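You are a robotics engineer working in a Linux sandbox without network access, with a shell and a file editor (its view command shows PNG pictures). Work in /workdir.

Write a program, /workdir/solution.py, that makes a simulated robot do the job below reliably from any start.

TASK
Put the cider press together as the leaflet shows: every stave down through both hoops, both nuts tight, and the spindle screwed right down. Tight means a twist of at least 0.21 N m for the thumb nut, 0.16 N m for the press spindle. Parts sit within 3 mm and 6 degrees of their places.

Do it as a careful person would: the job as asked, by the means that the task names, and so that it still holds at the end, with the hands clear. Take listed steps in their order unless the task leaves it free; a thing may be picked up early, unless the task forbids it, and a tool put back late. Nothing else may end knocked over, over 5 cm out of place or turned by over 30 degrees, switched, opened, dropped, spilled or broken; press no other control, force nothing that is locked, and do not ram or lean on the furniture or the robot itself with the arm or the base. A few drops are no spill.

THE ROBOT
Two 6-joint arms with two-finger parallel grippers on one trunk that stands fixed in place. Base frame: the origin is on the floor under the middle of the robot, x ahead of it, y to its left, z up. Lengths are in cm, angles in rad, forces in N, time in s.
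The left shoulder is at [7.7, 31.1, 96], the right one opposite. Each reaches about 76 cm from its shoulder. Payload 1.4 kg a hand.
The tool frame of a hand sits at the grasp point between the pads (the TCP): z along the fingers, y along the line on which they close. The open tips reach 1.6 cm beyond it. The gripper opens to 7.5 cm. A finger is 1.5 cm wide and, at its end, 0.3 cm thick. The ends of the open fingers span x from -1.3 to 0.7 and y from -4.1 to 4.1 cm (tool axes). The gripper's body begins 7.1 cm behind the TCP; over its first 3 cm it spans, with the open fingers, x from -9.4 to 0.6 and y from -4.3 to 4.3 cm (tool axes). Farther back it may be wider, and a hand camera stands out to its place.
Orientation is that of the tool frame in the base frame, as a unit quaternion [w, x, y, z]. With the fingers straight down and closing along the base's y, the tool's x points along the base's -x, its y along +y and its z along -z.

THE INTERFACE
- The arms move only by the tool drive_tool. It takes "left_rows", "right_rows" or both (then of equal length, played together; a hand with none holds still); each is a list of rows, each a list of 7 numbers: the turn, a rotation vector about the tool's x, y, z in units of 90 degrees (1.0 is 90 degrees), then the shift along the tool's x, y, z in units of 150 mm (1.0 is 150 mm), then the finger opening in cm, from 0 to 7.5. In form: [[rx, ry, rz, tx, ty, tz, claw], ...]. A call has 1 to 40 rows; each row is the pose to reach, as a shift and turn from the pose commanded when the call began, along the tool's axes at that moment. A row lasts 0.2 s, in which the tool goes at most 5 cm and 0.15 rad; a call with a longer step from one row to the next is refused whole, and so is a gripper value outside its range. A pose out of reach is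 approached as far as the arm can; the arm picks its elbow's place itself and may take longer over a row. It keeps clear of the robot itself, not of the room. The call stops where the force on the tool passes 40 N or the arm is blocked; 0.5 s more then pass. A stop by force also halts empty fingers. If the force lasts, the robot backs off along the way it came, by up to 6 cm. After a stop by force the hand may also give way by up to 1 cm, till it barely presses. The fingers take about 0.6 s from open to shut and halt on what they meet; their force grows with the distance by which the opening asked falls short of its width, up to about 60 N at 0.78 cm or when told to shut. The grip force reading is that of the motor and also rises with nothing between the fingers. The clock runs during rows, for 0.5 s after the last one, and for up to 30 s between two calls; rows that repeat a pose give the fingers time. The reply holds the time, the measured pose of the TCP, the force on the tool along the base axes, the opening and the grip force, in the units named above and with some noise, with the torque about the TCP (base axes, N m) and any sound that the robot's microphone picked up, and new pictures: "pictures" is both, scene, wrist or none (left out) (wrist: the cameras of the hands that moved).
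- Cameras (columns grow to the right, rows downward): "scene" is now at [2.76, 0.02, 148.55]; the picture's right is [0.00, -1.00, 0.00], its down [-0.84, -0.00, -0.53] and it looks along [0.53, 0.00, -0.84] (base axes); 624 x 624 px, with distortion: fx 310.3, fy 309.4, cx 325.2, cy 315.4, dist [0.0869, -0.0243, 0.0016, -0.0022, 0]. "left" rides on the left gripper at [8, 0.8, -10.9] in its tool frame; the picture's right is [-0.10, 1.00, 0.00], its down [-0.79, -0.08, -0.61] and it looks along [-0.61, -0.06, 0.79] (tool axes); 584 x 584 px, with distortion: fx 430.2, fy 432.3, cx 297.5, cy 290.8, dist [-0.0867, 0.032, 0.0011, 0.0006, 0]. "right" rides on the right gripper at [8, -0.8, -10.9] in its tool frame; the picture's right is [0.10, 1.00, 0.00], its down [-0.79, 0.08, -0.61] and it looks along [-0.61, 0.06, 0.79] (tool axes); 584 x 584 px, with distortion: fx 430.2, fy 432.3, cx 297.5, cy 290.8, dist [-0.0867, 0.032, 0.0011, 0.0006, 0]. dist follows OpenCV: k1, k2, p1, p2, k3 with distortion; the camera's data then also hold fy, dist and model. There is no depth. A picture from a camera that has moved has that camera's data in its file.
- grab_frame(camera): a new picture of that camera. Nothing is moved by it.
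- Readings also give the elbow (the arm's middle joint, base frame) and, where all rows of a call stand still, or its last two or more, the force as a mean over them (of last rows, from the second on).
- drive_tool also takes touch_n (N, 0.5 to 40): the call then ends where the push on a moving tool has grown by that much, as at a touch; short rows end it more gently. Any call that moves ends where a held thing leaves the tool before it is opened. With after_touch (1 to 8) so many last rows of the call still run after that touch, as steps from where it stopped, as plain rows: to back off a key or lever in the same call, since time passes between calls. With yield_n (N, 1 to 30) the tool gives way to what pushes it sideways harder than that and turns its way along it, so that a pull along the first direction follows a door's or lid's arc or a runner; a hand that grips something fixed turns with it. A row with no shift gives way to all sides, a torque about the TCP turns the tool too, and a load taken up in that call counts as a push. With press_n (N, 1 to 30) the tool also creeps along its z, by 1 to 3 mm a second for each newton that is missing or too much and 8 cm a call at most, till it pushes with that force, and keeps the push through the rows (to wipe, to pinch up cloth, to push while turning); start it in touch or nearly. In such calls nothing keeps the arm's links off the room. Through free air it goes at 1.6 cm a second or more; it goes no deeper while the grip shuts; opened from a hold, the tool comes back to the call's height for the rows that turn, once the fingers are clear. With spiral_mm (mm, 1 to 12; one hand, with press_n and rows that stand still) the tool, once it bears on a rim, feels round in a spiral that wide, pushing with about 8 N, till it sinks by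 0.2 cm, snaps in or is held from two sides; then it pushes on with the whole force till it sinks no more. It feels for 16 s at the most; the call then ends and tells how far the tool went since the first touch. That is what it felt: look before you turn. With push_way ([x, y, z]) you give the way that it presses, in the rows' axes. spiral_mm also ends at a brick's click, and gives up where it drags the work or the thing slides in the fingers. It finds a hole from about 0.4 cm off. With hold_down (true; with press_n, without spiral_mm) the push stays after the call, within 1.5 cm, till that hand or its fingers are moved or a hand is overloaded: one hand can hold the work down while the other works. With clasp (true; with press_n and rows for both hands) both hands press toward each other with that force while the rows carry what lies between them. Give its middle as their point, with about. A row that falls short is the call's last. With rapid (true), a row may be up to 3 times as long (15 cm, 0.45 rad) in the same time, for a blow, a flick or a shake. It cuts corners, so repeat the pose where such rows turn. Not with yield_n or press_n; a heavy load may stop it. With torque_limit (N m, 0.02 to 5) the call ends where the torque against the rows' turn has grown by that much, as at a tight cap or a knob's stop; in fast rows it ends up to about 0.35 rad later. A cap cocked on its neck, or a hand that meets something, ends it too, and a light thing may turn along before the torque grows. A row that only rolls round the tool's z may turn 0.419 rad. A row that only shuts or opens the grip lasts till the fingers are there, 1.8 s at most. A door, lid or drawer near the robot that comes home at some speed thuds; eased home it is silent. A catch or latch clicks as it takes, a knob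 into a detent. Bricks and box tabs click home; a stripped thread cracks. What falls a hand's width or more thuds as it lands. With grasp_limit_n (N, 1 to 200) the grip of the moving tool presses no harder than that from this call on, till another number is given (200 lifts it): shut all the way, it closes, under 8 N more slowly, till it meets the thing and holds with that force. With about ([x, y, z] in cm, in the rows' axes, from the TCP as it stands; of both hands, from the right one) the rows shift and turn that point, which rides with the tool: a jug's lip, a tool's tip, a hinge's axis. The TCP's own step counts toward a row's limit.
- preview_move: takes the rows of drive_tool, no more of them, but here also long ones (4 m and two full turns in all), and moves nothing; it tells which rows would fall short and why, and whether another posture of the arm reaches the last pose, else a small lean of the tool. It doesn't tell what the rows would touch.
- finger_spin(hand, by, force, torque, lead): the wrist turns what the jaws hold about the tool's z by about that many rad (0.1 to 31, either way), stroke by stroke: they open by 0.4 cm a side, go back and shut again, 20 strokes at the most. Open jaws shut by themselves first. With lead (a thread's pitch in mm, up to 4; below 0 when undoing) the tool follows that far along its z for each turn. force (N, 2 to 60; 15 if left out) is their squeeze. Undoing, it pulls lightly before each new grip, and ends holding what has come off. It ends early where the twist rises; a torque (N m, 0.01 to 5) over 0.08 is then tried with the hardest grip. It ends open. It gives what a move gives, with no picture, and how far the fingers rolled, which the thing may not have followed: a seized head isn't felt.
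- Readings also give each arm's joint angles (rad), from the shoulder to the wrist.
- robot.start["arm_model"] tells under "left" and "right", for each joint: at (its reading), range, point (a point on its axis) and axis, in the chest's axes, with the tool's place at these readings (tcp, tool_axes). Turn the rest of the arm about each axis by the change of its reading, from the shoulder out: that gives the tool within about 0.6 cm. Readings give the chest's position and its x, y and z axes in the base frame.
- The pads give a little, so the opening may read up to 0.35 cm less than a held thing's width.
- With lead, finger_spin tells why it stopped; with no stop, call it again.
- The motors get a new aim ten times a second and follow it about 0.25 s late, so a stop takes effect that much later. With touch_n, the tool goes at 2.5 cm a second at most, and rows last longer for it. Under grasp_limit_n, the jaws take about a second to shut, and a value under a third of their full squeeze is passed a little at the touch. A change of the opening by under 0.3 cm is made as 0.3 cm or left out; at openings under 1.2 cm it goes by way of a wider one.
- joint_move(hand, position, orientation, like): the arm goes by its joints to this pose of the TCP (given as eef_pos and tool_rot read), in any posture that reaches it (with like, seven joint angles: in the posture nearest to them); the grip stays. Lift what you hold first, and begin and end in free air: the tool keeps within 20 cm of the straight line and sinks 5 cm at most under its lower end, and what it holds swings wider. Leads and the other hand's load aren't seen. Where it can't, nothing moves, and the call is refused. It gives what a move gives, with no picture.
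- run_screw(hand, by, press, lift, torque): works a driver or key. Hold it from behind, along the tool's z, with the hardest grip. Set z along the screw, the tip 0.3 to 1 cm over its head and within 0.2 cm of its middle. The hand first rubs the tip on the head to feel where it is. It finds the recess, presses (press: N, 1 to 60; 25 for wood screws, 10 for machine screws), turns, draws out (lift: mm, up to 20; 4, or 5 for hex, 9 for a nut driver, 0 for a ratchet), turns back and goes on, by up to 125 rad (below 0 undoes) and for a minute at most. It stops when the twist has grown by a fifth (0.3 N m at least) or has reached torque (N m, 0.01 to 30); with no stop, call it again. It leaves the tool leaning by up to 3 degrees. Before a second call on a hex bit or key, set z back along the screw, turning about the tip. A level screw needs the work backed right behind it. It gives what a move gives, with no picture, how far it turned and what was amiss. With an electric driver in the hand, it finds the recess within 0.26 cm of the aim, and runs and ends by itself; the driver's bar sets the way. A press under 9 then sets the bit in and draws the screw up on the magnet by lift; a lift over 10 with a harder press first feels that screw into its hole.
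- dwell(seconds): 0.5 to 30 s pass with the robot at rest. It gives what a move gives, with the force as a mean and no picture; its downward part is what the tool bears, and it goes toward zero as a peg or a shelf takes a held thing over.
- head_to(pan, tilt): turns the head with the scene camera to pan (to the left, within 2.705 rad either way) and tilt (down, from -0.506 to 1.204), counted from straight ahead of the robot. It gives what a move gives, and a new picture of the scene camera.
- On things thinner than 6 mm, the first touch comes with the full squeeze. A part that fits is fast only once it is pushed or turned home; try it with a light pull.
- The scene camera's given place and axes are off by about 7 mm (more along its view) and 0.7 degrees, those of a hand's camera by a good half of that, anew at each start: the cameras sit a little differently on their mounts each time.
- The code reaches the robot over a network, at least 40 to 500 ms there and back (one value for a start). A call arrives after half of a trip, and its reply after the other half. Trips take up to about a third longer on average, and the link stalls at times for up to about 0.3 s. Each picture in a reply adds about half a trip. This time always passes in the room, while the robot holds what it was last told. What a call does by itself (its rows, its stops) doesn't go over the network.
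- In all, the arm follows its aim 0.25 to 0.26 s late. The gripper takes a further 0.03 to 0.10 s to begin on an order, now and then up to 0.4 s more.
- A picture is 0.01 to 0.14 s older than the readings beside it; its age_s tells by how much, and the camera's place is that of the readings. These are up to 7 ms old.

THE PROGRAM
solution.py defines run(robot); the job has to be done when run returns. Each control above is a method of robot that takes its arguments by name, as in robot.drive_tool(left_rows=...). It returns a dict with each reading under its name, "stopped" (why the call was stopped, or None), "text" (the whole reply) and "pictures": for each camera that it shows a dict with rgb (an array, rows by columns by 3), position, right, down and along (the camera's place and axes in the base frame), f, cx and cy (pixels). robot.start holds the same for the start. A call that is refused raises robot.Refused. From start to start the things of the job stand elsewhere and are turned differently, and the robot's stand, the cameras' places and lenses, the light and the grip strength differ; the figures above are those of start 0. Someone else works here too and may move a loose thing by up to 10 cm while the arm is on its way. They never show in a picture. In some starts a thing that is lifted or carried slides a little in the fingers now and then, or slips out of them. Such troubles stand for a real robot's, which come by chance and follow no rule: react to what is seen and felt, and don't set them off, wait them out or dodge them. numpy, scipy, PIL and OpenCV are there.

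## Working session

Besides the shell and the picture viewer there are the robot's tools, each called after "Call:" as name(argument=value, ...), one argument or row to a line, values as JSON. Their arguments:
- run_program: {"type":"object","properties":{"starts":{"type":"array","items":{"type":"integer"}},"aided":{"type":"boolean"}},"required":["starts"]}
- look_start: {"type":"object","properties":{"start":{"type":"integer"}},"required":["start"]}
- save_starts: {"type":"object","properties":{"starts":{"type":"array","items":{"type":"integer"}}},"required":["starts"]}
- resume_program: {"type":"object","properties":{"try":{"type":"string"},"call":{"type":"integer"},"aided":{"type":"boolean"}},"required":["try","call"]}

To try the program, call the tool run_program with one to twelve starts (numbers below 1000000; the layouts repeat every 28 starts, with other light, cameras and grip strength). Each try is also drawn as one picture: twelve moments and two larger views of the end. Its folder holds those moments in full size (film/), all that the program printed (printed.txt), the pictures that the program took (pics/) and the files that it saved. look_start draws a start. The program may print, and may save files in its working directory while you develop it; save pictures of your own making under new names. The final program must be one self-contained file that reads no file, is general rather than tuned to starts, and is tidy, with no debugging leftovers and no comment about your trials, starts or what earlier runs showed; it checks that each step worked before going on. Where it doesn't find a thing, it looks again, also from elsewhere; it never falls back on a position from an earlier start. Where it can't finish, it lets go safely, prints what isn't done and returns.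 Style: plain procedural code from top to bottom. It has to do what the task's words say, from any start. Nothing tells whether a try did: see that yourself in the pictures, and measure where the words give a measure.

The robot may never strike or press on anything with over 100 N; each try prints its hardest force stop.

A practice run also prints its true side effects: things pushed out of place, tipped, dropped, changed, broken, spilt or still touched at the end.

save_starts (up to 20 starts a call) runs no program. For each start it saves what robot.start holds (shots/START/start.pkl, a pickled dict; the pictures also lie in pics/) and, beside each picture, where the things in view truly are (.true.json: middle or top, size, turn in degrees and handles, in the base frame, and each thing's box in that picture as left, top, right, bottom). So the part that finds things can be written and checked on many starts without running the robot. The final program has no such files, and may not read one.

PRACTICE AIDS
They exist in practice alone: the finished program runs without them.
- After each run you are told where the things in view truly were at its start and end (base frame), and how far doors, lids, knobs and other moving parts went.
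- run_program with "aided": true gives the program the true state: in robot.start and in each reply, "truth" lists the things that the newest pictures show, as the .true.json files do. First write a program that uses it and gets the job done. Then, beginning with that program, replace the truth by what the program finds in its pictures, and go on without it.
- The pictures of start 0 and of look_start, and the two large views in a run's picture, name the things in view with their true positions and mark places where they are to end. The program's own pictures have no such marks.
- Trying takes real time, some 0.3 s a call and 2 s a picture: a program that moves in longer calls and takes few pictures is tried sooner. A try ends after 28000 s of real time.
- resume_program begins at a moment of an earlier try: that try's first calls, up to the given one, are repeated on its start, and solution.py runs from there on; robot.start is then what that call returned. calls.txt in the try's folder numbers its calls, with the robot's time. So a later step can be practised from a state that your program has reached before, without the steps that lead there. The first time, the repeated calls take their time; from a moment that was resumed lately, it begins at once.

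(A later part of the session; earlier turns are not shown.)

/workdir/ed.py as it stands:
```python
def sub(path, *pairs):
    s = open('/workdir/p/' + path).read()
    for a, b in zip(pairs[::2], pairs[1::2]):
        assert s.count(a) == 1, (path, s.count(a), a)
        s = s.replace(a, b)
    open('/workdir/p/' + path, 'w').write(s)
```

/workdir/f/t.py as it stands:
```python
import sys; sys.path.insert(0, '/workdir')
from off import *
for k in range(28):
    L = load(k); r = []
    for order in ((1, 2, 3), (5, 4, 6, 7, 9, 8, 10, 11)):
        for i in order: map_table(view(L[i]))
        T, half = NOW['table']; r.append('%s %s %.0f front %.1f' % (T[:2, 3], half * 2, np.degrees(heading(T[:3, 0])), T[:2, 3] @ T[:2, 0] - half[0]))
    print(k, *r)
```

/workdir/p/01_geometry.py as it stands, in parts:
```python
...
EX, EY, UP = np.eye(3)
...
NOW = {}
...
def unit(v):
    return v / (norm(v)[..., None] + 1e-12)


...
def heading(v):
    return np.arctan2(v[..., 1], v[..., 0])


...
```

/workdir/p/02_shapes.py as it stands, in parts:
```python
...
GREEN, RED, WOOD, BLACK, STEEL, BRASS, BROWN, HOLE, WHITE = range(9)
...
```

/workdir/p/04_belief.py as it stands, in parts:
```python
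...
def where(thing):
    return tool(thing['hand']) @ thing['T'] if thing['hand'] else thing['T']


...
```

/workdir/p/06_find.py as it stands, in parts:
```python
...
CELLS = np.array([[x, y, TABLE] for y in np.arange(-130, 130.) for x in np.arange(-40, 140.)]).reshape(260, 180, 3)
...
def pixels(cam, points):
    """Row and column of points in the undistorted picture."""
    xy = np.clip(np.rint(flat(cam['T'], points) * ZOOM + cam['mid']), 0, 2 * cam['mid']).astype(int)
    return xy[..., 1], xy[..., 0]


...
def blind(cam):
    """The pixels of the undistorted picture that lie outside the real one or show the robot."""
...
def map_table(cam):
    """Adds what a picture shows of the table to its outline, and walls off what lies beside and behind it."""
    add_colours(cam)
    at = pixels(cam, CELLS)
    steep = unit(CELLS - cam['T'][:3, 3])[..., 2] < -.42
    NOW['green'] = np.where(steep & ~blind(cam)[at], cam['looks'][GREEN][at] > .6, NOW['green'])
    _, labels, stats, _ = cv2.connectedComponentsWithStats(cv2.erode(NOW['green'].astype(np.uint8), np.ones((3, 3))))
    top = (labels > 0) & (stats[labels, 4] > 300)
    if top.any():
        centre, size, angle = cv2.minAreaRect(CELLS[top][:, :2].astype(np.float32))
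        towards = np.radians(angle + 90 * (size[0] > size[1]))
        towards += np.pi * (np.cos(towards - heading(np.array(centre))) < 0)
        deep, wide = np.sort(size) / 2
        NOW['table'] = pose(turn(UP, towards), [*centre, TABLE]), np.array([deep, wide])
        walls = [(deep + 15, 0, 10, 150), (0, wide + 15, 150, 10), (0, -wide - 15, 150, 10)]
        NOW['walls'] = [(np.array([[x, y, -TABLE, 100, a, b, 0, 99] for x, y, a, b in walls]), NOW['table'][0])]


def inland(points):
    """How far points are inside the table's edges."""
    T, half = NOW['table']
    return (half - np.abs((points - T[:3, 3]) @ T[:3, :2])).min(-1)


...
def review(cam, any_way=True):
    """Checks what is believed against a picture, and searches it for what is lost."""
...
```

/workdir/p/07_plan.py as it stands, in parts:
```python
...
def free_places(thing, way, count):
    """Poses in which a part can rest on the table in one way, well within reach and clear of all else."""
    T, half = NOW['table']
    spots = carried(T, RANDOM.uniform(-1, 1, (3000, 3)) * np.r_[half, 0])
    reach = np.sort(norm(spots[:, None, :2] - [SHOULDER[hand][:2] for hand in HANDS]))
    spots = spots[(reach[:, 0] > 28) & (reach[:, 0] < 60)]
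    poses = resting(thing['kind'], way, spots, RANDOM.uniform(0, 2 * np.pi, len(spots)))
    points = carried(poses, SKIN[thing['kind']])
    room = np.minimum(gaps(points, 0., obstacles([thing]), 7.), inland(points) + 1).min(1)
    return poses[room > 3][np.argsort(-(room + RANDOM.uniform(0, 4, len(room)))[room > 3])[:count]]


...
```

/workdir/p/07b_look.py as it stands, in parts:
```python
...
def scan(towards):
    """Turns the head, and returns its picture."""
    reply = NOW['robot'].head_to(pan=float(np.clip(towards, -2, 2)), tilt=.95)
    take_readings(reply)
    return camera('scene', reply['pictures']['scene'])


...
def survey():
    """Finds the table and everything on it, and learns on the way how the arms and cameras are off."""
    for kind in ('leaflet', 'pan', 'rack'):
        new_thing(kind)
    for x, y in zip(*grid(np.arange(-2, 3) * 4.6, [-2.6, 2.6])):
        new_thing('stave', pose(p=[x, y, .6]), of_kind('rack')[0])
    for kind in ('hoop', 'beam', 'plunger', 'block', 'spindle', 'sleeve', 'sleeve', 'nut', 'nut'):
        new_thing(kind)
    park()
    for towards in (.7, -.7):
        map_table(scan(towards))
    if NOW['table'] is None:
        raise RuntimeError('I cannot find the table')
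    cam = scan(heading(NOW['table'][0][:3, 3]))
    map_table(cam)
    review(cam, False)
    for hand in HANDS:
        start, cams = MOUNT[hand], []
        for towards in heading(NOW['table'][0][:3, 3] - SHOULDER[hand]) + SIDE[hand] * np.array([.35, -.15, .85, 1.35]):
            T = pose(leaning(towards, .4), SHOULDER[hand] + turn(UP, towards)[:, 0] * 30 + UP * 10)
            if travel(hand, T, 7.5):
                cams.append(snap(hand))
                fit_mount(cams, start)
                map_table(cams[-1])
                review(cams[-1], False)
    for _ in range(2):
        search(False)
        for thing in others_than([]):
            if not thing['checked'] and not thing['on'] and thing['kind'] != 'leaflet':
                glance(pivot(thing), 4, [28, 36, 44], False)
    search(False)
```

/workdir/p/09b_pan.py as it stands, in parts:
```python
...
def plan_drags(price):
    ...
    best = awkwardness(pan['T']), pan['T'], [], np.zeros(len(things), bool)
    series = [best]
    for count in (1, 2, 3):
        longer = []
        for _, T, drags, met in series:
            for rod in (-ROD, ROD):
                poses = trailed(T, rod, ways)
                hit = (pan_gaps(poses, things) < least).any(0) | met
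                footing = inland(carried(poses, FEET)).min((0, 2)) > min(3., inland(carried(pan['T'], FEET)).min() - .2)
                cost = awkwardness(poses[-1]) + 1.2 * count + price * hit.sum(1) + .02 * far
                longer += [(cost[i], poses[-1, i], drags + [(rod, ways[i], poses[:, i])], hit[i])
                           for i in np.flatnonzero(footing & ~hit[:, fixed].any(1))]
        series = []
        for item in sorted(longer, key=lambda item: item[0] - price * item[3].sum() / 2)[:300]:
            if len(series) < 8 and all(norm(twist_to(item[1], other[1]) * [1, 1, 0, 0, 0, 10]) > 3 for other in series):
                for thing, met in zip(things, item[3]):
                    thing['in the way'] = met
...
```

```bash
cd /workdir && python - <<'E'
from ed import sub
sub('06_find.py', '''    at = pixels(cam, CELLS)
    steep = unit(CELLS - cam['T'][:3, 3])[..., 2] < -.42
    NOW['green'] = np.where(steep & ~blind(cam)[at], cam['looks'][GREEN][at] > .6, NOW['green'])
''', '''    # Looking at a layer below the top as well keeps the table's green rim from counting as top.
    at = pixels(cam, np.array([CELLS, CELLS - 3.5 * UP]))
    NOW['green'] = np.where(blind(cam)[at].any(0), NOW['green'], cam['looks'][GREEN][at].min(0) > .6)
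''')
sub('07b_look.py', '''    for towards in (.7, -.7):
        map_table(scan(towards))
    if NOW['table'] is None:
        raise RuntimeError('I cannot find the table')
    cam = scan(heading(NOW['table'][0][:3, 3]))
    map_table(cam)
    review(cam, False)
''', '''    for towards in (0, 1, -1):
        if NOW['table'] is None:
            map_table(scan(towards))
    if NOW['table'] is None:
        raise RuntimeError('I cannot find the table')
    for aside in (.7, -.7, 0):
        cam = scan(heading(NOW['table'][0][:3, 3]) + aside)
        map_table(cam)
    review(cam, False)
''', "                map_table(cams[-1])\n", "")
sub('07_plan.py', "inland(points) + 1).min(1)", "inland(points)).min(1)")
sub('09b_pan.py', "min(3., inland(", "min(3.5, inland(")
E
sed -i 's/for order in ((1, 2, 3), (5, 4, 6, 7, 9, 8, 10, 11)):/for order in ((3,), (1, 2, 3)):/' f/t.py; OMP_NUM_THREADS=1 python f/t.py; for k in 4 7 11 26; do echo == $k; grep -v 'over \|near \|felt \|in \|down \|SEATED\|at grip\|width\|twist\|turn\|gauge\|PLAN stave' f/fake$k.txt | cut -c1-170 | tail -32 | grep -v 'final\|False 0 0'; done
```

```text
0 [79.00 -7.50] [78.00 125.00] -0 front 40.0 [79.00 -7.50] [78.00 125.00] -0 front 40.0
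1 [79.68 1.52] [77.72 123.89] -1 front 40.8 [79.68 1.52] [77.72 123.89] -1 front 40.8
2 [81.19 2.54] [81.05 129.29] 1 front 40.7 [81.19 2.54] [81.05 129.29] 1 front 40.7
3 [70.58 3.50] [78.33 125.73] -1 front 31.4 [70.58 3.50] [78.33 125.73] -1 front 31.4
4 [79.00 2.50] [78.00 125.00] -0 front 40.0 [79.00 2.50] [78.00 125.00] -0 front 40.0
5 [70.00 -3.00] [80.00 126.00] -0 front 30.0 [70.00 -3.00] [80.00 126.00] -0 front 30.0
6 [80.81 -8.58] [80.09 127.49] 2 front 40.4 [80.81 -8.58] [80.09 127.49] 2 front 40.4
7 [81.50 3.00] [79.00 128.00] -0 front 42.0 [81.50 3.00] [79.00 128.00] -0 front 42.0
8 [80.50 2.50] [79.00 127.00] 0 front 41.0 [80.50 2.50] [79.00 127.00] 0 front 41.0
9 [82.00 3.00] [80.00 126.00] 0 front 42.0 [82.00 3.00] [80.00 126.00] 0 front 42.0
10 [80.50 -11.00] [81.00 128.00] -0 front 40.0 [80.50 -11.00] [81.00 128.00] -0 front 40.0
11 [68.50 -43.00] [81.32 98.29] -45 front 38.2 [68.50 -43.00] [81.32 98.29] -45 front 38.2
12 [74.39 17.01] [77.12 125.32] 1 front 36.1 [74.39 17.01] [77.12 125.32] 1 front 36.1
13 [71.00 0.50] [80.00 127.00] -0 front 31.0 [71.00 0.50] [80.00 127.00] -0 front 31.0
14 [83.42 -18.13] [82.06 129.63] 1 front 42.1 [83.42 -18.13] [82.06 129.63] 1 front 42.1
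15 [80.50 -8.00] [79.00 126.00] 0 front 41.0 [80.50 -8.00] [79.00 126.00] 0 front 41.0
16 [77.42 -3.24] [80.49 128.37] -1 front 37.2 [77.42 -3.24] [80.49 128.37] -1 front 37.2
17 [80.50 -9.50] [79.00 127.00] -0 front 41.0 [80.50 -9.50] [79.00 127.00] -0 front 41.0
18 [81.00 -8.00] [80.00 128.00] -0 front 41.0 [81.00 -8.00] [80.00 128.00] -0 front 41.0
19 [68.00 -1.00] [82.00 128.00] -0 front 27.0 [68.00 -1.00] [82.00 128.00] -0 front 27.0
20 [77.20 -3.76] [81.16 127.31] 1 front 36.5 [77.20 -3.76] [81.16 127.31] 1 front 36.5
21 [80.00 -7.50] [78.00 125.00] -0 front 41.0 [80.00 -7.50] [78.00 125.00] -0 front 41.0
22 [64.00 6.50] [78.00 125.00] 0 front 25.0 [64.00 6.50] [78.00 125.00] 0 front 25.0
23 [64.96 -2.86] [79.38 126.63] 1 front 25.2 [64.96 -2.86] [79.38 126.63] 1 front 25.2
24 [75.50 -3.50] [79.00 127.00] -0 front 36.0 [75.50 -3.50] [79.00 127.00] -0 front 36.0
25 [82.46 6.56] [80.08 127.33] 1 front 42.5 [82.46 6.56] [80.08 127.33] 1 front 42.5
26 [74.00 26.50] [78.00 125.00] -0 front 35.0 [74.00 26.50] [78.00 125.00] -0 front 35.0
27 [75.00 6.00] [78.00 126.00] -0 front 36.0 [75.00 6.00] [78.00 126.00] -0 front 36.0
== 4
[182 498] PLAN sleeve right 0.44 1.96 0.00 65.24
[194 528] STAGE sleeve cpu 83
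[194 528] RELAY beam left 0.52 [71.13 40.06 73.99] [55.77 51.78 74.00]
[202 546] PLAN beam left 0.86 3.20 0.00 37.49
[215 579] STAGE beam cpu 86
[215 579] PLAN nut right 0.78 3.00 0.72 37.73
[228 614] PLAN nut right 0.82 3.00 0.72 15.21
[240 640] STAGE nut cpu 87
[240 640] STROKES nut right 160.00
[267 732] STROKES nut left 150.00
[300 840] STROKES nut right 160.00
[309 862] STAGE tight cpu 88
[309 862] TROUBLE Traceback (most recent call last):

[311 868] STAGE end cpu 108
== 7
[173 455] PLAN sleeve right 0.92 1.96 0.00 30.25
[184 482] PLAN sleeve right 0.84 1.96 0.00 52.63
[196 511] STAGE sleeve cpu 36
[196 511] PLAN beam left 0.79 3.20 0.00 49.91
[209 546] STAGE beam cpu 37
[209 546] PLAN nut right 0.80 3.00 0.72 29.99
[222 580] PLAN nut right 0.73 3.00 0.72 50.13
[234 607] STAGE nut cpu 38
[234 607] STROKES nut left 60.00
[298 755] STROKES nut left 200.54
[324 849] STROKES nut left 60.00
[332 863] STAGE tight cpu 39
[332 863] TROUBLE Traceback (most recent call last):

[334 869] STAGE end cpu 58
== 11
[2 6] clear sleeve True 40 0
[2 6] STAGE pan cpu 54
[2 6] PLAN hoop right 0.92 1.98 0.00 22.80
[14 42] STAGE hoop cpu 55
[14 42] slots (0.75 0.60 0.87 0.89 0.89 0.75 0.80 0.89 0.89 0.89)
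[144 466] STAGE stave cpu 62
[144 466] PLAN plunger right 0.92 2.38 0.00 22.81
[157 506] STAGE plunger cpu 63
[157 506] PLAN sleeve right 0.88 1.96 0.00 45.30
[170 548] TROUBLE Traceback (most recent call last):

[172 559] STAGE end cpu 153
== 26
[19 48] DRAG 8.50 [-13.44 -13.44 0.00] (left 0.10)
[23 62] pulled (0.20 1.20 -0.70) [0.00 0.00 -0.00 0.00 0.00 -0.00]
[27 69] pan at [49.94 20.61 73.97] [0.00 0.00 0.00 0.00 0.00 0.00] 5.29
[27 69] DRAG 8.50 [-1.55 -5.80 0.00] (left 0.10)
[31 81] pulled (0.20 1.20 -0.70) [0.00 0.00 -0.00 -0.00 -0.00 0.00]
[36 93] pan at [49.30 14.47 73.97] [0.00 0.00 0.00 0.00 0.00 0.00] 3.54
[36 93] DRAG 8.50 [-3.00 -5.20 0.00] (left 0.10)
[41 109] pulled (0.20 1.20 -0.70) [0.00 0.00 -0.00 -0.00 0.00 -0.00]
[46 121] pan at [47.34 8.84 73.97] [0.00 0.00 0.00 0.00 0.00 0.00] 1.98
[46 121] STAGE pan cpu 50
[46 121] PLAN hoop right 0.92 1.98 0.00 29.98
[58 155] STAGE hoop cpu 51
[58 155] slots (0.75 0.89 0.65 0.89 0.89 0.75 0.59 0.59 0.87 0.89)
[178 491] STAGE stave cpu 55
[178 491] PLAN plunger left 0.92 2.38 0.00 22.14
[178 491] TROUBLE Traceback (most recent call last):
                                                                   ~~~~~~^^^^^^^^^^^^^

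[180 501] STAGE end cpu 57
```

```bash
cd /workdir && ls && wc -l p/*.py && cat mk.sh
```

```text
ba0.py
ba1.py
ba2.py
ba3.py
ba4.py
ba_cams.pkl
ba_state.pkl
crop.py
d
ed.py
f
fake.py
fb.pkl
fb.py
map.py
mk.sh
mont.py
montage.py
off.py
ov.py
p
pics
runs
shots
solution.py
src
start0
t1.py
t10.py
t11.py
t2.py
t3.py
t4.py
t5.py
t6.py
t7.py
t8.py
t9.py
v
v1.py
wstat.py
   168 p/01_geometry.py
   167 p/02_shapes.py
   198 p/03_edges.py
   250 p/04_belief.py
   222 p/05_moves.py
   221 p/06_find.py
   182 p/07_plan.py
   124 p/07b_look.py
   276 p/08_work.py
   100 p/09_screw.py
   149 p/09b_pan.py
    78 p/09c_run.py
    68 p/dev.py
    37 p/x1.py
    63 p/x2.py
    16 p/x3.py
    47 p/x4.py
    40 p/x5.py
    22 p/x6.py
  2428 total
#!/bin/bash
# mk.sh files... : practice build
cd /workdir; cat p/0*.py p/dev.py "$@" > solution.py; python -c "import ast;ast.parse(open('solution.py').read())"; python -m pyflakes solution.py 2>/dev/null | head
```

```bash
cd /workdir && cat p/01_geometry.py p/02_shapes.py
```

```text
"""Assembles the cider press with both arms.

Lengths are in cm, angles in rad, and a pose is a 4 x 4 matrix. Every part is known as a few convex solids. Their edges are
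fitted to the pictures, and one Kalman filter keeps the parts' poses together with the errors of the arms and cameras.
"""
import cv2
import numpy as np
from scipy.sparse.csgraph import dijkstra
from scipy.spatial import ConvexHull
from scipy.spatial.transform import Rotation

HANDS = ('left', 'right')
OTHER = {'left': 'right', 'right': 'left'}
SIDE = {'left': 1, 'right': -1}
EX, EY, UP = np.eye(3)
TABLE = 74.
RANDOM = np.random.default_rng(0)
NOW = {}


# ---------------------------------------------------------------- geometry

def norm(v):
    return np.linalg.norm(v, axis=-1)


def unit(v):
    return v / (norm(v)[..., None] + 1e-12)


def rot(v):
    """Rotation matrices of rotation vectors."""
    v = np.asarray(v, float)
    half = norm(v)[..., None, None] / (2 * np.pi)
    K = np.cross(np.eye(3), v[..., None, :])
    return np.eye(3) + np.sinc(2 * half) * K + .5 * np.sinc(half) ** 2 * K @ K


def turn(axis, angle):
    return rot(np.multiply.outer(angle, axis))


def rotvec(R):
    return Rotation.from_matrix(R).as_rotvec()


def pose(R=np.eye(3), p=np.zeros(3)):
    T = np.zeros(np.broadcast_shapes(R.shape[:-2], np.shape(p)[:-1]) + (4, 4))
    T[..., :3, :3], T[..., :3, 3], T[..., 3, 3] = R, p, 1
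    return T


def inv(T):
    return np.linalg.inv(T)


def carried(T, points):
    """Points given in the frames T, in the outer frame."""
    return np.asarray(points, float) @ np.swapaxes(T[..., :3, :3], -1, -2) + T[..., None, :3, 3]


def shifted(T, by):
    return pose(T[..., :3, :3], T[..., :3, 3] + by)


def raised(T, by):
    return shifted(T, np.multiply.outer(by, UP))


def backed(T, by):
    return shifted(T, -by * T[..., :3, 2])


def swung(T, centre, angles):
    """T turned about the upright line through centre."""
    return pose(turn(UP, angles), centre) @ shifted(T, -centre)


def twisted(T, d):
    """T shifted by d[:3] and turned by d[3:] about its own origin, along the outer axes."""
    return pose(rot(d[..., 3:]) @ T[..., :3, :3], T[..., :3, 3] + d[..., :3])


def twist_to(A, B):
    return np.r_[B[:3, 3] - A[:3, 3], rotvec(B[:3, :3] @ A[:3, :3].T)]


def twist_at(origin, point):
    """Turns a twist about origin into the same twist about point."""
    M = np.eye(6)
    M[:3, 3:] = np.cross(np.eye(3), origin - point)
    return M


def both(R):
    return np.kron(np.eye(2), R)


def heading(v):
    return np.arctan2(v[..., 1], v[..., 0])


def wrapped(a, period=2 * np.pi):
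    return (a + period / 2) % period - period / 2


def leaning(towards, tilt):
    """Tool axes with the fingers leaning from straight down towards a heading; they close level."""
    return turn(UP, towards) @ turn(EY, -np.asarray(tilt)) @ np.diag([-1., 1, -1])


def grid(*ranges):
    return [a.ravel() for a in np.meshgrid(*ranges, indexing='ij')]


# ---------------------------------------------------------------- the arms

SHOULDER = {hand: np.array([6., 30. * SIDE[hand], 96.]) for hand in HANDS}
LINKS = np.array([26.4, 25.224, 7.4])
ELBOW_KINK = .2402
TCP = np.array([4.4, 0, 16.63])
LIMITS = np.array([[-2.58, 2.58], [-1.535, 2.059], [.42, 3.054], [-1.535, 1.535], [-1.25, 1.25], [-2.059, 2.059]])
TIPS = 1.57


def chain(hand, q):
    """For joint angles q: the places of shoulder, elbow and both wrist joints, the wrist link's axes, and the tool's pose."""
    lean = np.cumsum(q[..., 1:4], -1) - [0, ELBOW_KINK, 0]
    base = turn(UP, q[..., 0])
    out = np.cumsum(np.insert(LINKS * np.sin(lean), 0, 2, -1), -1)
    high = np.cumsum(np.insert(LINKS * np.cos(lean), 0, 0, -1), -1)
    points = SHOULDER[hand] + out[..., None] * base[..., None, :, 0] + high[..., None] * UP
    wrist = base @ turn(EY, lean[..., 2])
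    R = wrist @ turn(EX, q[..., 4]) @ turn(UP, q[..., 5])
    return points, wrist, pose(R, points[..., 3, :] + R @ TCP)


def forward(hand, q):
    return chain(hand, q)[2]


def inverse(hand, T):
    """Joint angles for tool poses; beyond reach the elbow's angle falls below its limit."""
    R = T[..., :3, :3]
    w = T[..., :3, 3] - R @ TCP - SHOULDER[hand]
    M = turn(UP, -heading(w)) @ R
    pitch = np.arctan2(M[..., 0, 2], M[..., 2, 2]) % (2 * np.pi)
    out, high = norm(w[..., :2]) - 2 - LINKS[2] * np.sin(pitch), w[..., 2] - LINKS[2] * np.cos(pitch)
    elbow = np.arccos(np.clip((out ** 2 + high ** 2 - LINKS[0] ** 2 - LINKS[1] ** 2) / (2 * LINKS[0] * LINKS[1]), -1, 1))
    upper = np.arctan2(out, high) - np.arctan2(LINKS[1] * np.sin(elbow), LINKS[0] + LINKS[1] * np.cos(elbow))
    elbow = elbow + ELBOW_KINK
    return np.stack([heading(w), upper, elbow, pitch - upper - elbow, -np.arcsin(np.clip(M[..., 1, 2], -1, 1)),
                     np.arctan2(M[..., 1, 0], M[..., 1, 1])], -1)


def slack(q):
    """How far joint angles are from their limits."""
    return np.minimum(q - LIMITS[:, 0], LIMITS[:, 1] - q).min(-1)


def weight_torques(hand, q, load):
    """What the links and a load (kg) put on the four joints that bear them, in N m."""
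    points, wrist, T = chain(hand, q)
    middles = (points[..., :-1, :] + points[..., 1:, :]) / 2
    centres = np.concatenate([middles, points[..., 3:, :] + 5 * T[..., None, :3, 2], T[..., None, :3, 3]], -2)
    masses = np.triu(np.tile([1.3, 1., .5, 1., load], (4, 1)))
    moments = masses @ centres - masses.sum(1)[:, None] * points
    return (np.cross(moments, -.0981 * UP) * np.swapaxes(wrist[..., [1, 1, 1, 0]], -1, -2)).sum(-1)


# ---------------------------------------------------------------- what the things look like

GREEN, RED, WOOD, BLACK, STEEL, BRASS, BROWN, HOLE, WHITE = range(9)
# brightness, red - green and blue - green of each paint, and how far its brightness can be trusted
PAINT = np.array([[150, -30, -35, .5], [110, 140, -5, .2], [150, 45, -45, .2], [45, 0, 0, 1], [170, 0, 0, 0],
                  [150, 30, -110, .2], [90, 35, -30, .5], [25, 5, -5, 1], [210, 0, 0, .5]], float)
ROD, ROD_TOP, FLOOR, HOOP_TOP, SLOT = 8.5, 18., 3., 6.2, 5.
BEAM_TOP, BUSH_TOP, SHAFT, KNOB = 1.74, 2.3, 6.55, 2.32


def rect(x0, x1, y0, y1, z):
    return [[x0, y0, z], [x1, y0, z], [x1, y1, z], [x0, y1, z]]


def box(x0, x1, y0, y1, z0, z1):
    return rect(x0, x1, y0, y1, z0) + rect(x0, x1, y0, y1, z1)


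def lathe(profile, x=0., y=0., n=20):
    k = 2 / (1 + np.cos(np.pi / n))
    return [[x + k * r * np.cos(a), y + k * r * np.sin(a), z] for r, z in profile for a in np.arange(n) * 2 * np.pi / n]


def tube(r, z0, z1, x=0., y=0., n=20):
    return lathe([(r, z0), (r, z1)], x, y, n)


def bore(r, z, x=0.):
    return tube(r, z - .01, z + .005, x, n=16)


def model(solids):
    """Joins convex solids [(points, paint)] into arrays of their corners, face planes and edges."""
    corners, planes, ends, normals, areas, count = [], [], [], [], [], 0
    for points, _ in solids:
        hull = ConvexHull(np.asarray(points, float))
        areas.append(hull.area)
        eq = hull.equations
        face = np.argmax(eq[:, :3] @ eq[:, :3].T > 1 - 1e-7, axis=1)
        edges = np.array([(tri[(k + 1) % 3], tri[(k + 2) % 3], face[i], face[j]) for i, tri in enumerate(hull.simplices)
                          for k, j in enumerate(hull.neighbors[i]) if j > i and face[i] != face[j]])
        corners.append(hull.points)
        planes.append(eq[np.unique(face)])
        ends.append(edges[:, :2] + count)
        normals.append(eq[edges[:, 2:], :3])
        count += len(points)
    return dict(points=np.vstack(corners), npoints=np.array([len(c) for c in corners]), planes=np.vstack(planes),
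                nplanes=np.array([len(p) for p in planes]), ends=np.vstack(ends), normals=np.vstack(normals),
                paint=np.array([paint for _, paint in solids]), corners=corners, areas=areas,
                middle=np.average([c.mean(0) for c in corners], 0, areas))


def pan_solids():
    red = [box(-11, 11, -8, 8, 2.4, FLOOR), box(-11, 11, 7.6, 8, FLOOR, 3.97), box(-1.5, 1.5, -10.8, -8, 2.4, FLOOR)]
    for s in (-1, 1):
        red += [box(s * 11, s * 10.6, -8, 8, FLOOR, 3.97), box(s * 11, s * 1.1, -8, -7.6, FLOOR, 3.97),
                box(s * 1.5, s * 1.1, -10.8, -8, FLOOR, 3.78)]
        red += [tube(.9, 0, 2.4, s * 9.26, y, 16) for y in (-6.25, 6.25)]
    rods = [lathe([(.39, FLOOR), (.39, ROD_TOP - .1), (.3, ROD_TOP)], x, 0, 16) for x in (-ROD, ROD)]
    return [(p, RED) for p in red] + [(p, STEEL) for p in rods]


def hoop_solids():
    k = np.tan(np.pi / 10)

    def bar(near, far, z):
        return [[r, s * r * k, z] for r in (near, far) for s in (-1, 1)]

    def web(half, z):
        side = np.array([[4.23, half, z], [5.79, half, z]])
        return [*side, *(side * [1, -1, 1]) @ turn(UP, np.pi / 5).T, [5.79, 5.79 * k, z]]

    steel = []
    for low, top in ((0, 1.2), (5, HOOP_TOP)):
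        sector = [bar(5.69, 6.02, low) + bar(5.69, 6.02, top - .1) + bar(5.79, 6.02, top),
                  bar(4.04, 4.33, low) + bar(4.04, 4.33, top - .1) + bar(4.04, 4.23, top),
                  web(1.23, low) + web(1.23, top - .1) + web(1.33, top)]
        steel += [np.array(p) @ turn(UP, i * np.pi / 5).T for i in range(10) for p in sector]
    steel += [np.array(box(5.83, 6.14, -.39, .39, 1.2, 5)) @ turn(UP, a).T for a in np.radians([54, 126, 234, 306])]
    steel += [box(s * 6.02, s * 9.8, -1.28, 1.28, 5.62, HOOP_TOP) for s in (-1, 1)]
    return [(p, STEEL) for p in steel] + [(bore(.49, HOOP_TOP, x), GREEN) for x in (-ROD, ROD)]


def finger_solids(s):
    cuts = [rect(back, front, 0, s * thick, z) for z, back, front, thick in
            ((TIPS, -.57, .58, .3), (-1.2, -2.7, .62, .75), (-4.2, -5.4, .65, 2.))]
    return [(cuts[0] + cuts[1], BLACK), (cuts[1] + cuts[2], BLACK)]


def palm_solids(s):
    return [(box(-9.4, .8, -5.5, 5.5, -8.6, -5.9), BLACK), (tube(2.9, -19, -8.6, -4.4, n=10), BLACK),
            (box(-2, 8.2, -.7 + .5 * s, .7 + .5 * s, -12.9, -11.6), BLACK), (box(7.8, 10.4, .8 * s - 1.3, .8 * s + 1.3, -13.6, -11.4), BLACK)]


MODEL = {kind: model(solids) for kind, solids in dict(
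    pan=pan_solids(),
    hoop=hoop_solids(),
    stave=[(box(-1.15, 1.15, -.6, .6, .2, 8.8) + box(-.95, .95, -.4, .4, 0, 9), WOOD)],
    rack=[(box(-12, 12, -4.8, 4.8, 0, 2.75), BROWN)],
    plunger=[(tube(3.9, 0, 1.5, n=32), WOOD), (tube(1.19, 1.5, 9.6), WOOD), (tube(1.19, 9.6, 10.5), STEEL)],
    sleeve=[(tube(.98, 0, 5.6), BLACK), (bore(.5, 5.6), HOLE), (bore(.5, .005), HOLE)],
    nut=[(lathe([(1.49, .6), (1.49, 1.52), (1.42, 1.6)], n=24), BRASS), (tube(1., 0, .6), BRASS), (bore(.46, 1.6), HOLE)],
    beam=[(box(-10, 10, -1.6, 1.6, 0, BEAM_TOP), RED), (tube(1.2, BEAM_TOP, BUSH_TOP), BRASS), (bore(.8, BUSH_TOP), HOLE),
          (bore(.49, BEAM_TOP, -ROD), HOLE), (bore(.49, BEAM_TOP, ROD), HOLE)],
    spindle=[(lathe([(.37, 0), (.47, .1), (.47, 2.3)], n=16), STEEL), (tube(.58, 2.3, SHAFT, n=16), STEEL),
             (tube(KNOB - .03, SHAFT + .03, SHAFT + 1.53, n=24), BLACK)],
    block=[(box(-3, 3, -3, 3, 0, 3.3), BROWN), (bore(.66, 3.3), HOLE)],
    leaflet=[(np.array(box(0, .3, -20.8, 20.8, 0, 29.4)) @ turn(EY, .515).T, WHITE)],
    trunk=[(box(-8, 17.5, -44, 44, 70, 86), BLACK)] + [(tube(6.5, 86, 101, 6, y, 8), BLACK) for y in (-30, 30)],
    wrist=[(box(-9.5, -2.9, -3, 3, -3, 3), BLACK), (box(-6, 3.3, -3.3, 3.3, -10.7, -3), BLACK)],
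    link=[(box(-3.6, 3.6, -3.4, 3.4, -2, 26), WHITE)]).items()}
FINGER = {s: model(finger_solids(s)) for s in (-1, 1)}
KNUCKLE = {s: model([(box(-7, .7, 0, s * 2.3, -6.8, -4.2), BLACK)]) for s in (-1, 1)}
PALM = {hand: model(palm_solids(SIDE[hand])) for hand in HANDS}
ROUND = ('plunger', 'sleeve', 'nut', 'spindle')
# How well a thing that is in its place fits its outline, compared with the others.
CRISP = dict(spindle=.55, hoop=.8, nut=.85, pan=1.15)
MASS = dict(hoop=.4, stave=.02, plunger=.1, sleeve=.03, beam=.3, nut=.06, spindle=.06)

# For keeping clear, a thing is a few upright prisms: x, y, bottom, top, half length, half width, corner radius, wall.
BULK = {kind: np.array([[*p, 0, 0][:7] + [p[7] if len(p) > 7 else 99] for p in prisms], float) for kind, prisms in dict(
    pan=[(0, 0, 0, FLOOR, 11, 8), (0, 0, FLOOR, 4, 11, 8, 0, .4), (0, -9.4, 2.4, 3.8, 1.5, 1.4),
         (-ROD, 0, FLOOR, ROD_TOP, 0, 0, .4), (ROD, 0, FLOOR, ROD_TOP, 0, 0, .4)],
    hoop=[(0, 0, 0, HOOP_TOP, 0, 0, 6.15, 2.05), (-7.9, 0, 5.6, HOOP_TOP, 1.9, 1.3), (7.9, 0, 5.6, HOOP_TOP, 1.9, 1.3)],
    stave=[(0, 0, 0, 9, 1.15, .6)],
    rack=[(0, 0, 0, 2.75, 12, 4.8)],
    plunger=[(0, 0, 0, 1.5, 0, 0, 3.9), (0, 0, 1.5, 10.5, 0, 0, 1.2)],
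    sleeve=[(0, 0, 0, 5.6, 0, 0, 1)],
    nut=[(0, 0, 0, 1.6, 0, 0, 1.5)],
    beam=[(0, 0, 0, BEAM_TOP - .2, 10, 1.6), (0, 0, 1, BUSH_TOP, 0, 0, 1.2)],
    spindle=[(0, 0, 0, SHAFT, 0, 0, .6), (0, 0, SHAFT, SHAFT + 1.56, 0, 0, KNOB)],
    block=[(0, 0, 0, 3.3, 3, 3)],
    leaflet=[(x, 0, 0, top, 2.5, 21) for x, top in ((2.5, 9), (7.5, 18), (12.5, 26))],
    press=[(0, 0, 0, 4, 11, 8), (0, 0, 4, 12, 0, 0, 6.2), (0, 0, 4, 18.4, 10, 1.6)],
    trunk=[(5, 0, 0, 87, 12.5, 44), (-2.5, 0, 0, 160, 0, 0, 4.5)]).items()}


def skin(prisms, step=1.5):
    """Points spread over the sides of prisms."""
    points = []
    for x, y, bottom, top, a, b, r, _ in prisms:
        if r:
            ring = r * turn(UP, np.linspace(0, 2 * np.pi, int(2 * np.pi * r / step) + 4, endpoint=False))[:, :2, 0]
        else:
            ring = np.transpose(grid(np.linspace(-a, a, int(2 * a / step) + 2), np.linspace(-b, b, int(2 * b / step) + 2)))
            ring = ring[(np.abs(ring) == [a, b]).any(1)]
        points += [[x + u, y + v, z] for u, v in ring for z in np.linspace(bottom, top, int((top - bottom) / step / 1.5) + 2)]
    return np.array(points)


def hand_balls(hand):
    """Balls that fill a hand, in its tool frame: x, y, z, radius, and the side to which the opening moves them."""
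    balls = []
    for z, back, r in ((1.42, -.6, .16), (.8, -1.15, .21), (0, -1.8, .28), (-.8, -2.4, .35), (-1.7, -3.15, .48),
                       (-2.7, -4.1, .7), (-3.8, -5.1, .95), (-5.2, -7.2, 1.15), (-6.2, -9.4, 1.15)):
        for x in np.linspace(back + r, .62 - r, int((.62 - back - 2 * r) / max(.9, 1.8 * r)) + 2):
            balls += [(x, s * r, z, r, s) for s in (-1, 1)]
    balls += [(x, y, -7.4, 1.45, 0) for x, y in zip(*grid(np.linspace(-8.1, -.5, 4), np.linspace(-3.8, 3.8, 4)))]
    balls += [(-4.4, 0, z, 3.2, 0) for z in (-10.5, -13.5, -16.6)]
    balls += [(x, .5 * SIDE[hand], -12.2, 1., 0) for x in np.arange(-1, 7.5, 1.3)]
    return np.array(balls + [(8.9, .8 * SIDE[hand], -12.2, 2., 0)])


SKIN = {kind: skin(prisms) for kind, prisms in BULK.items() if kind != 'trunk'}
BALLS = {hand: hand_balls(hand) for hand in HANDS}
```

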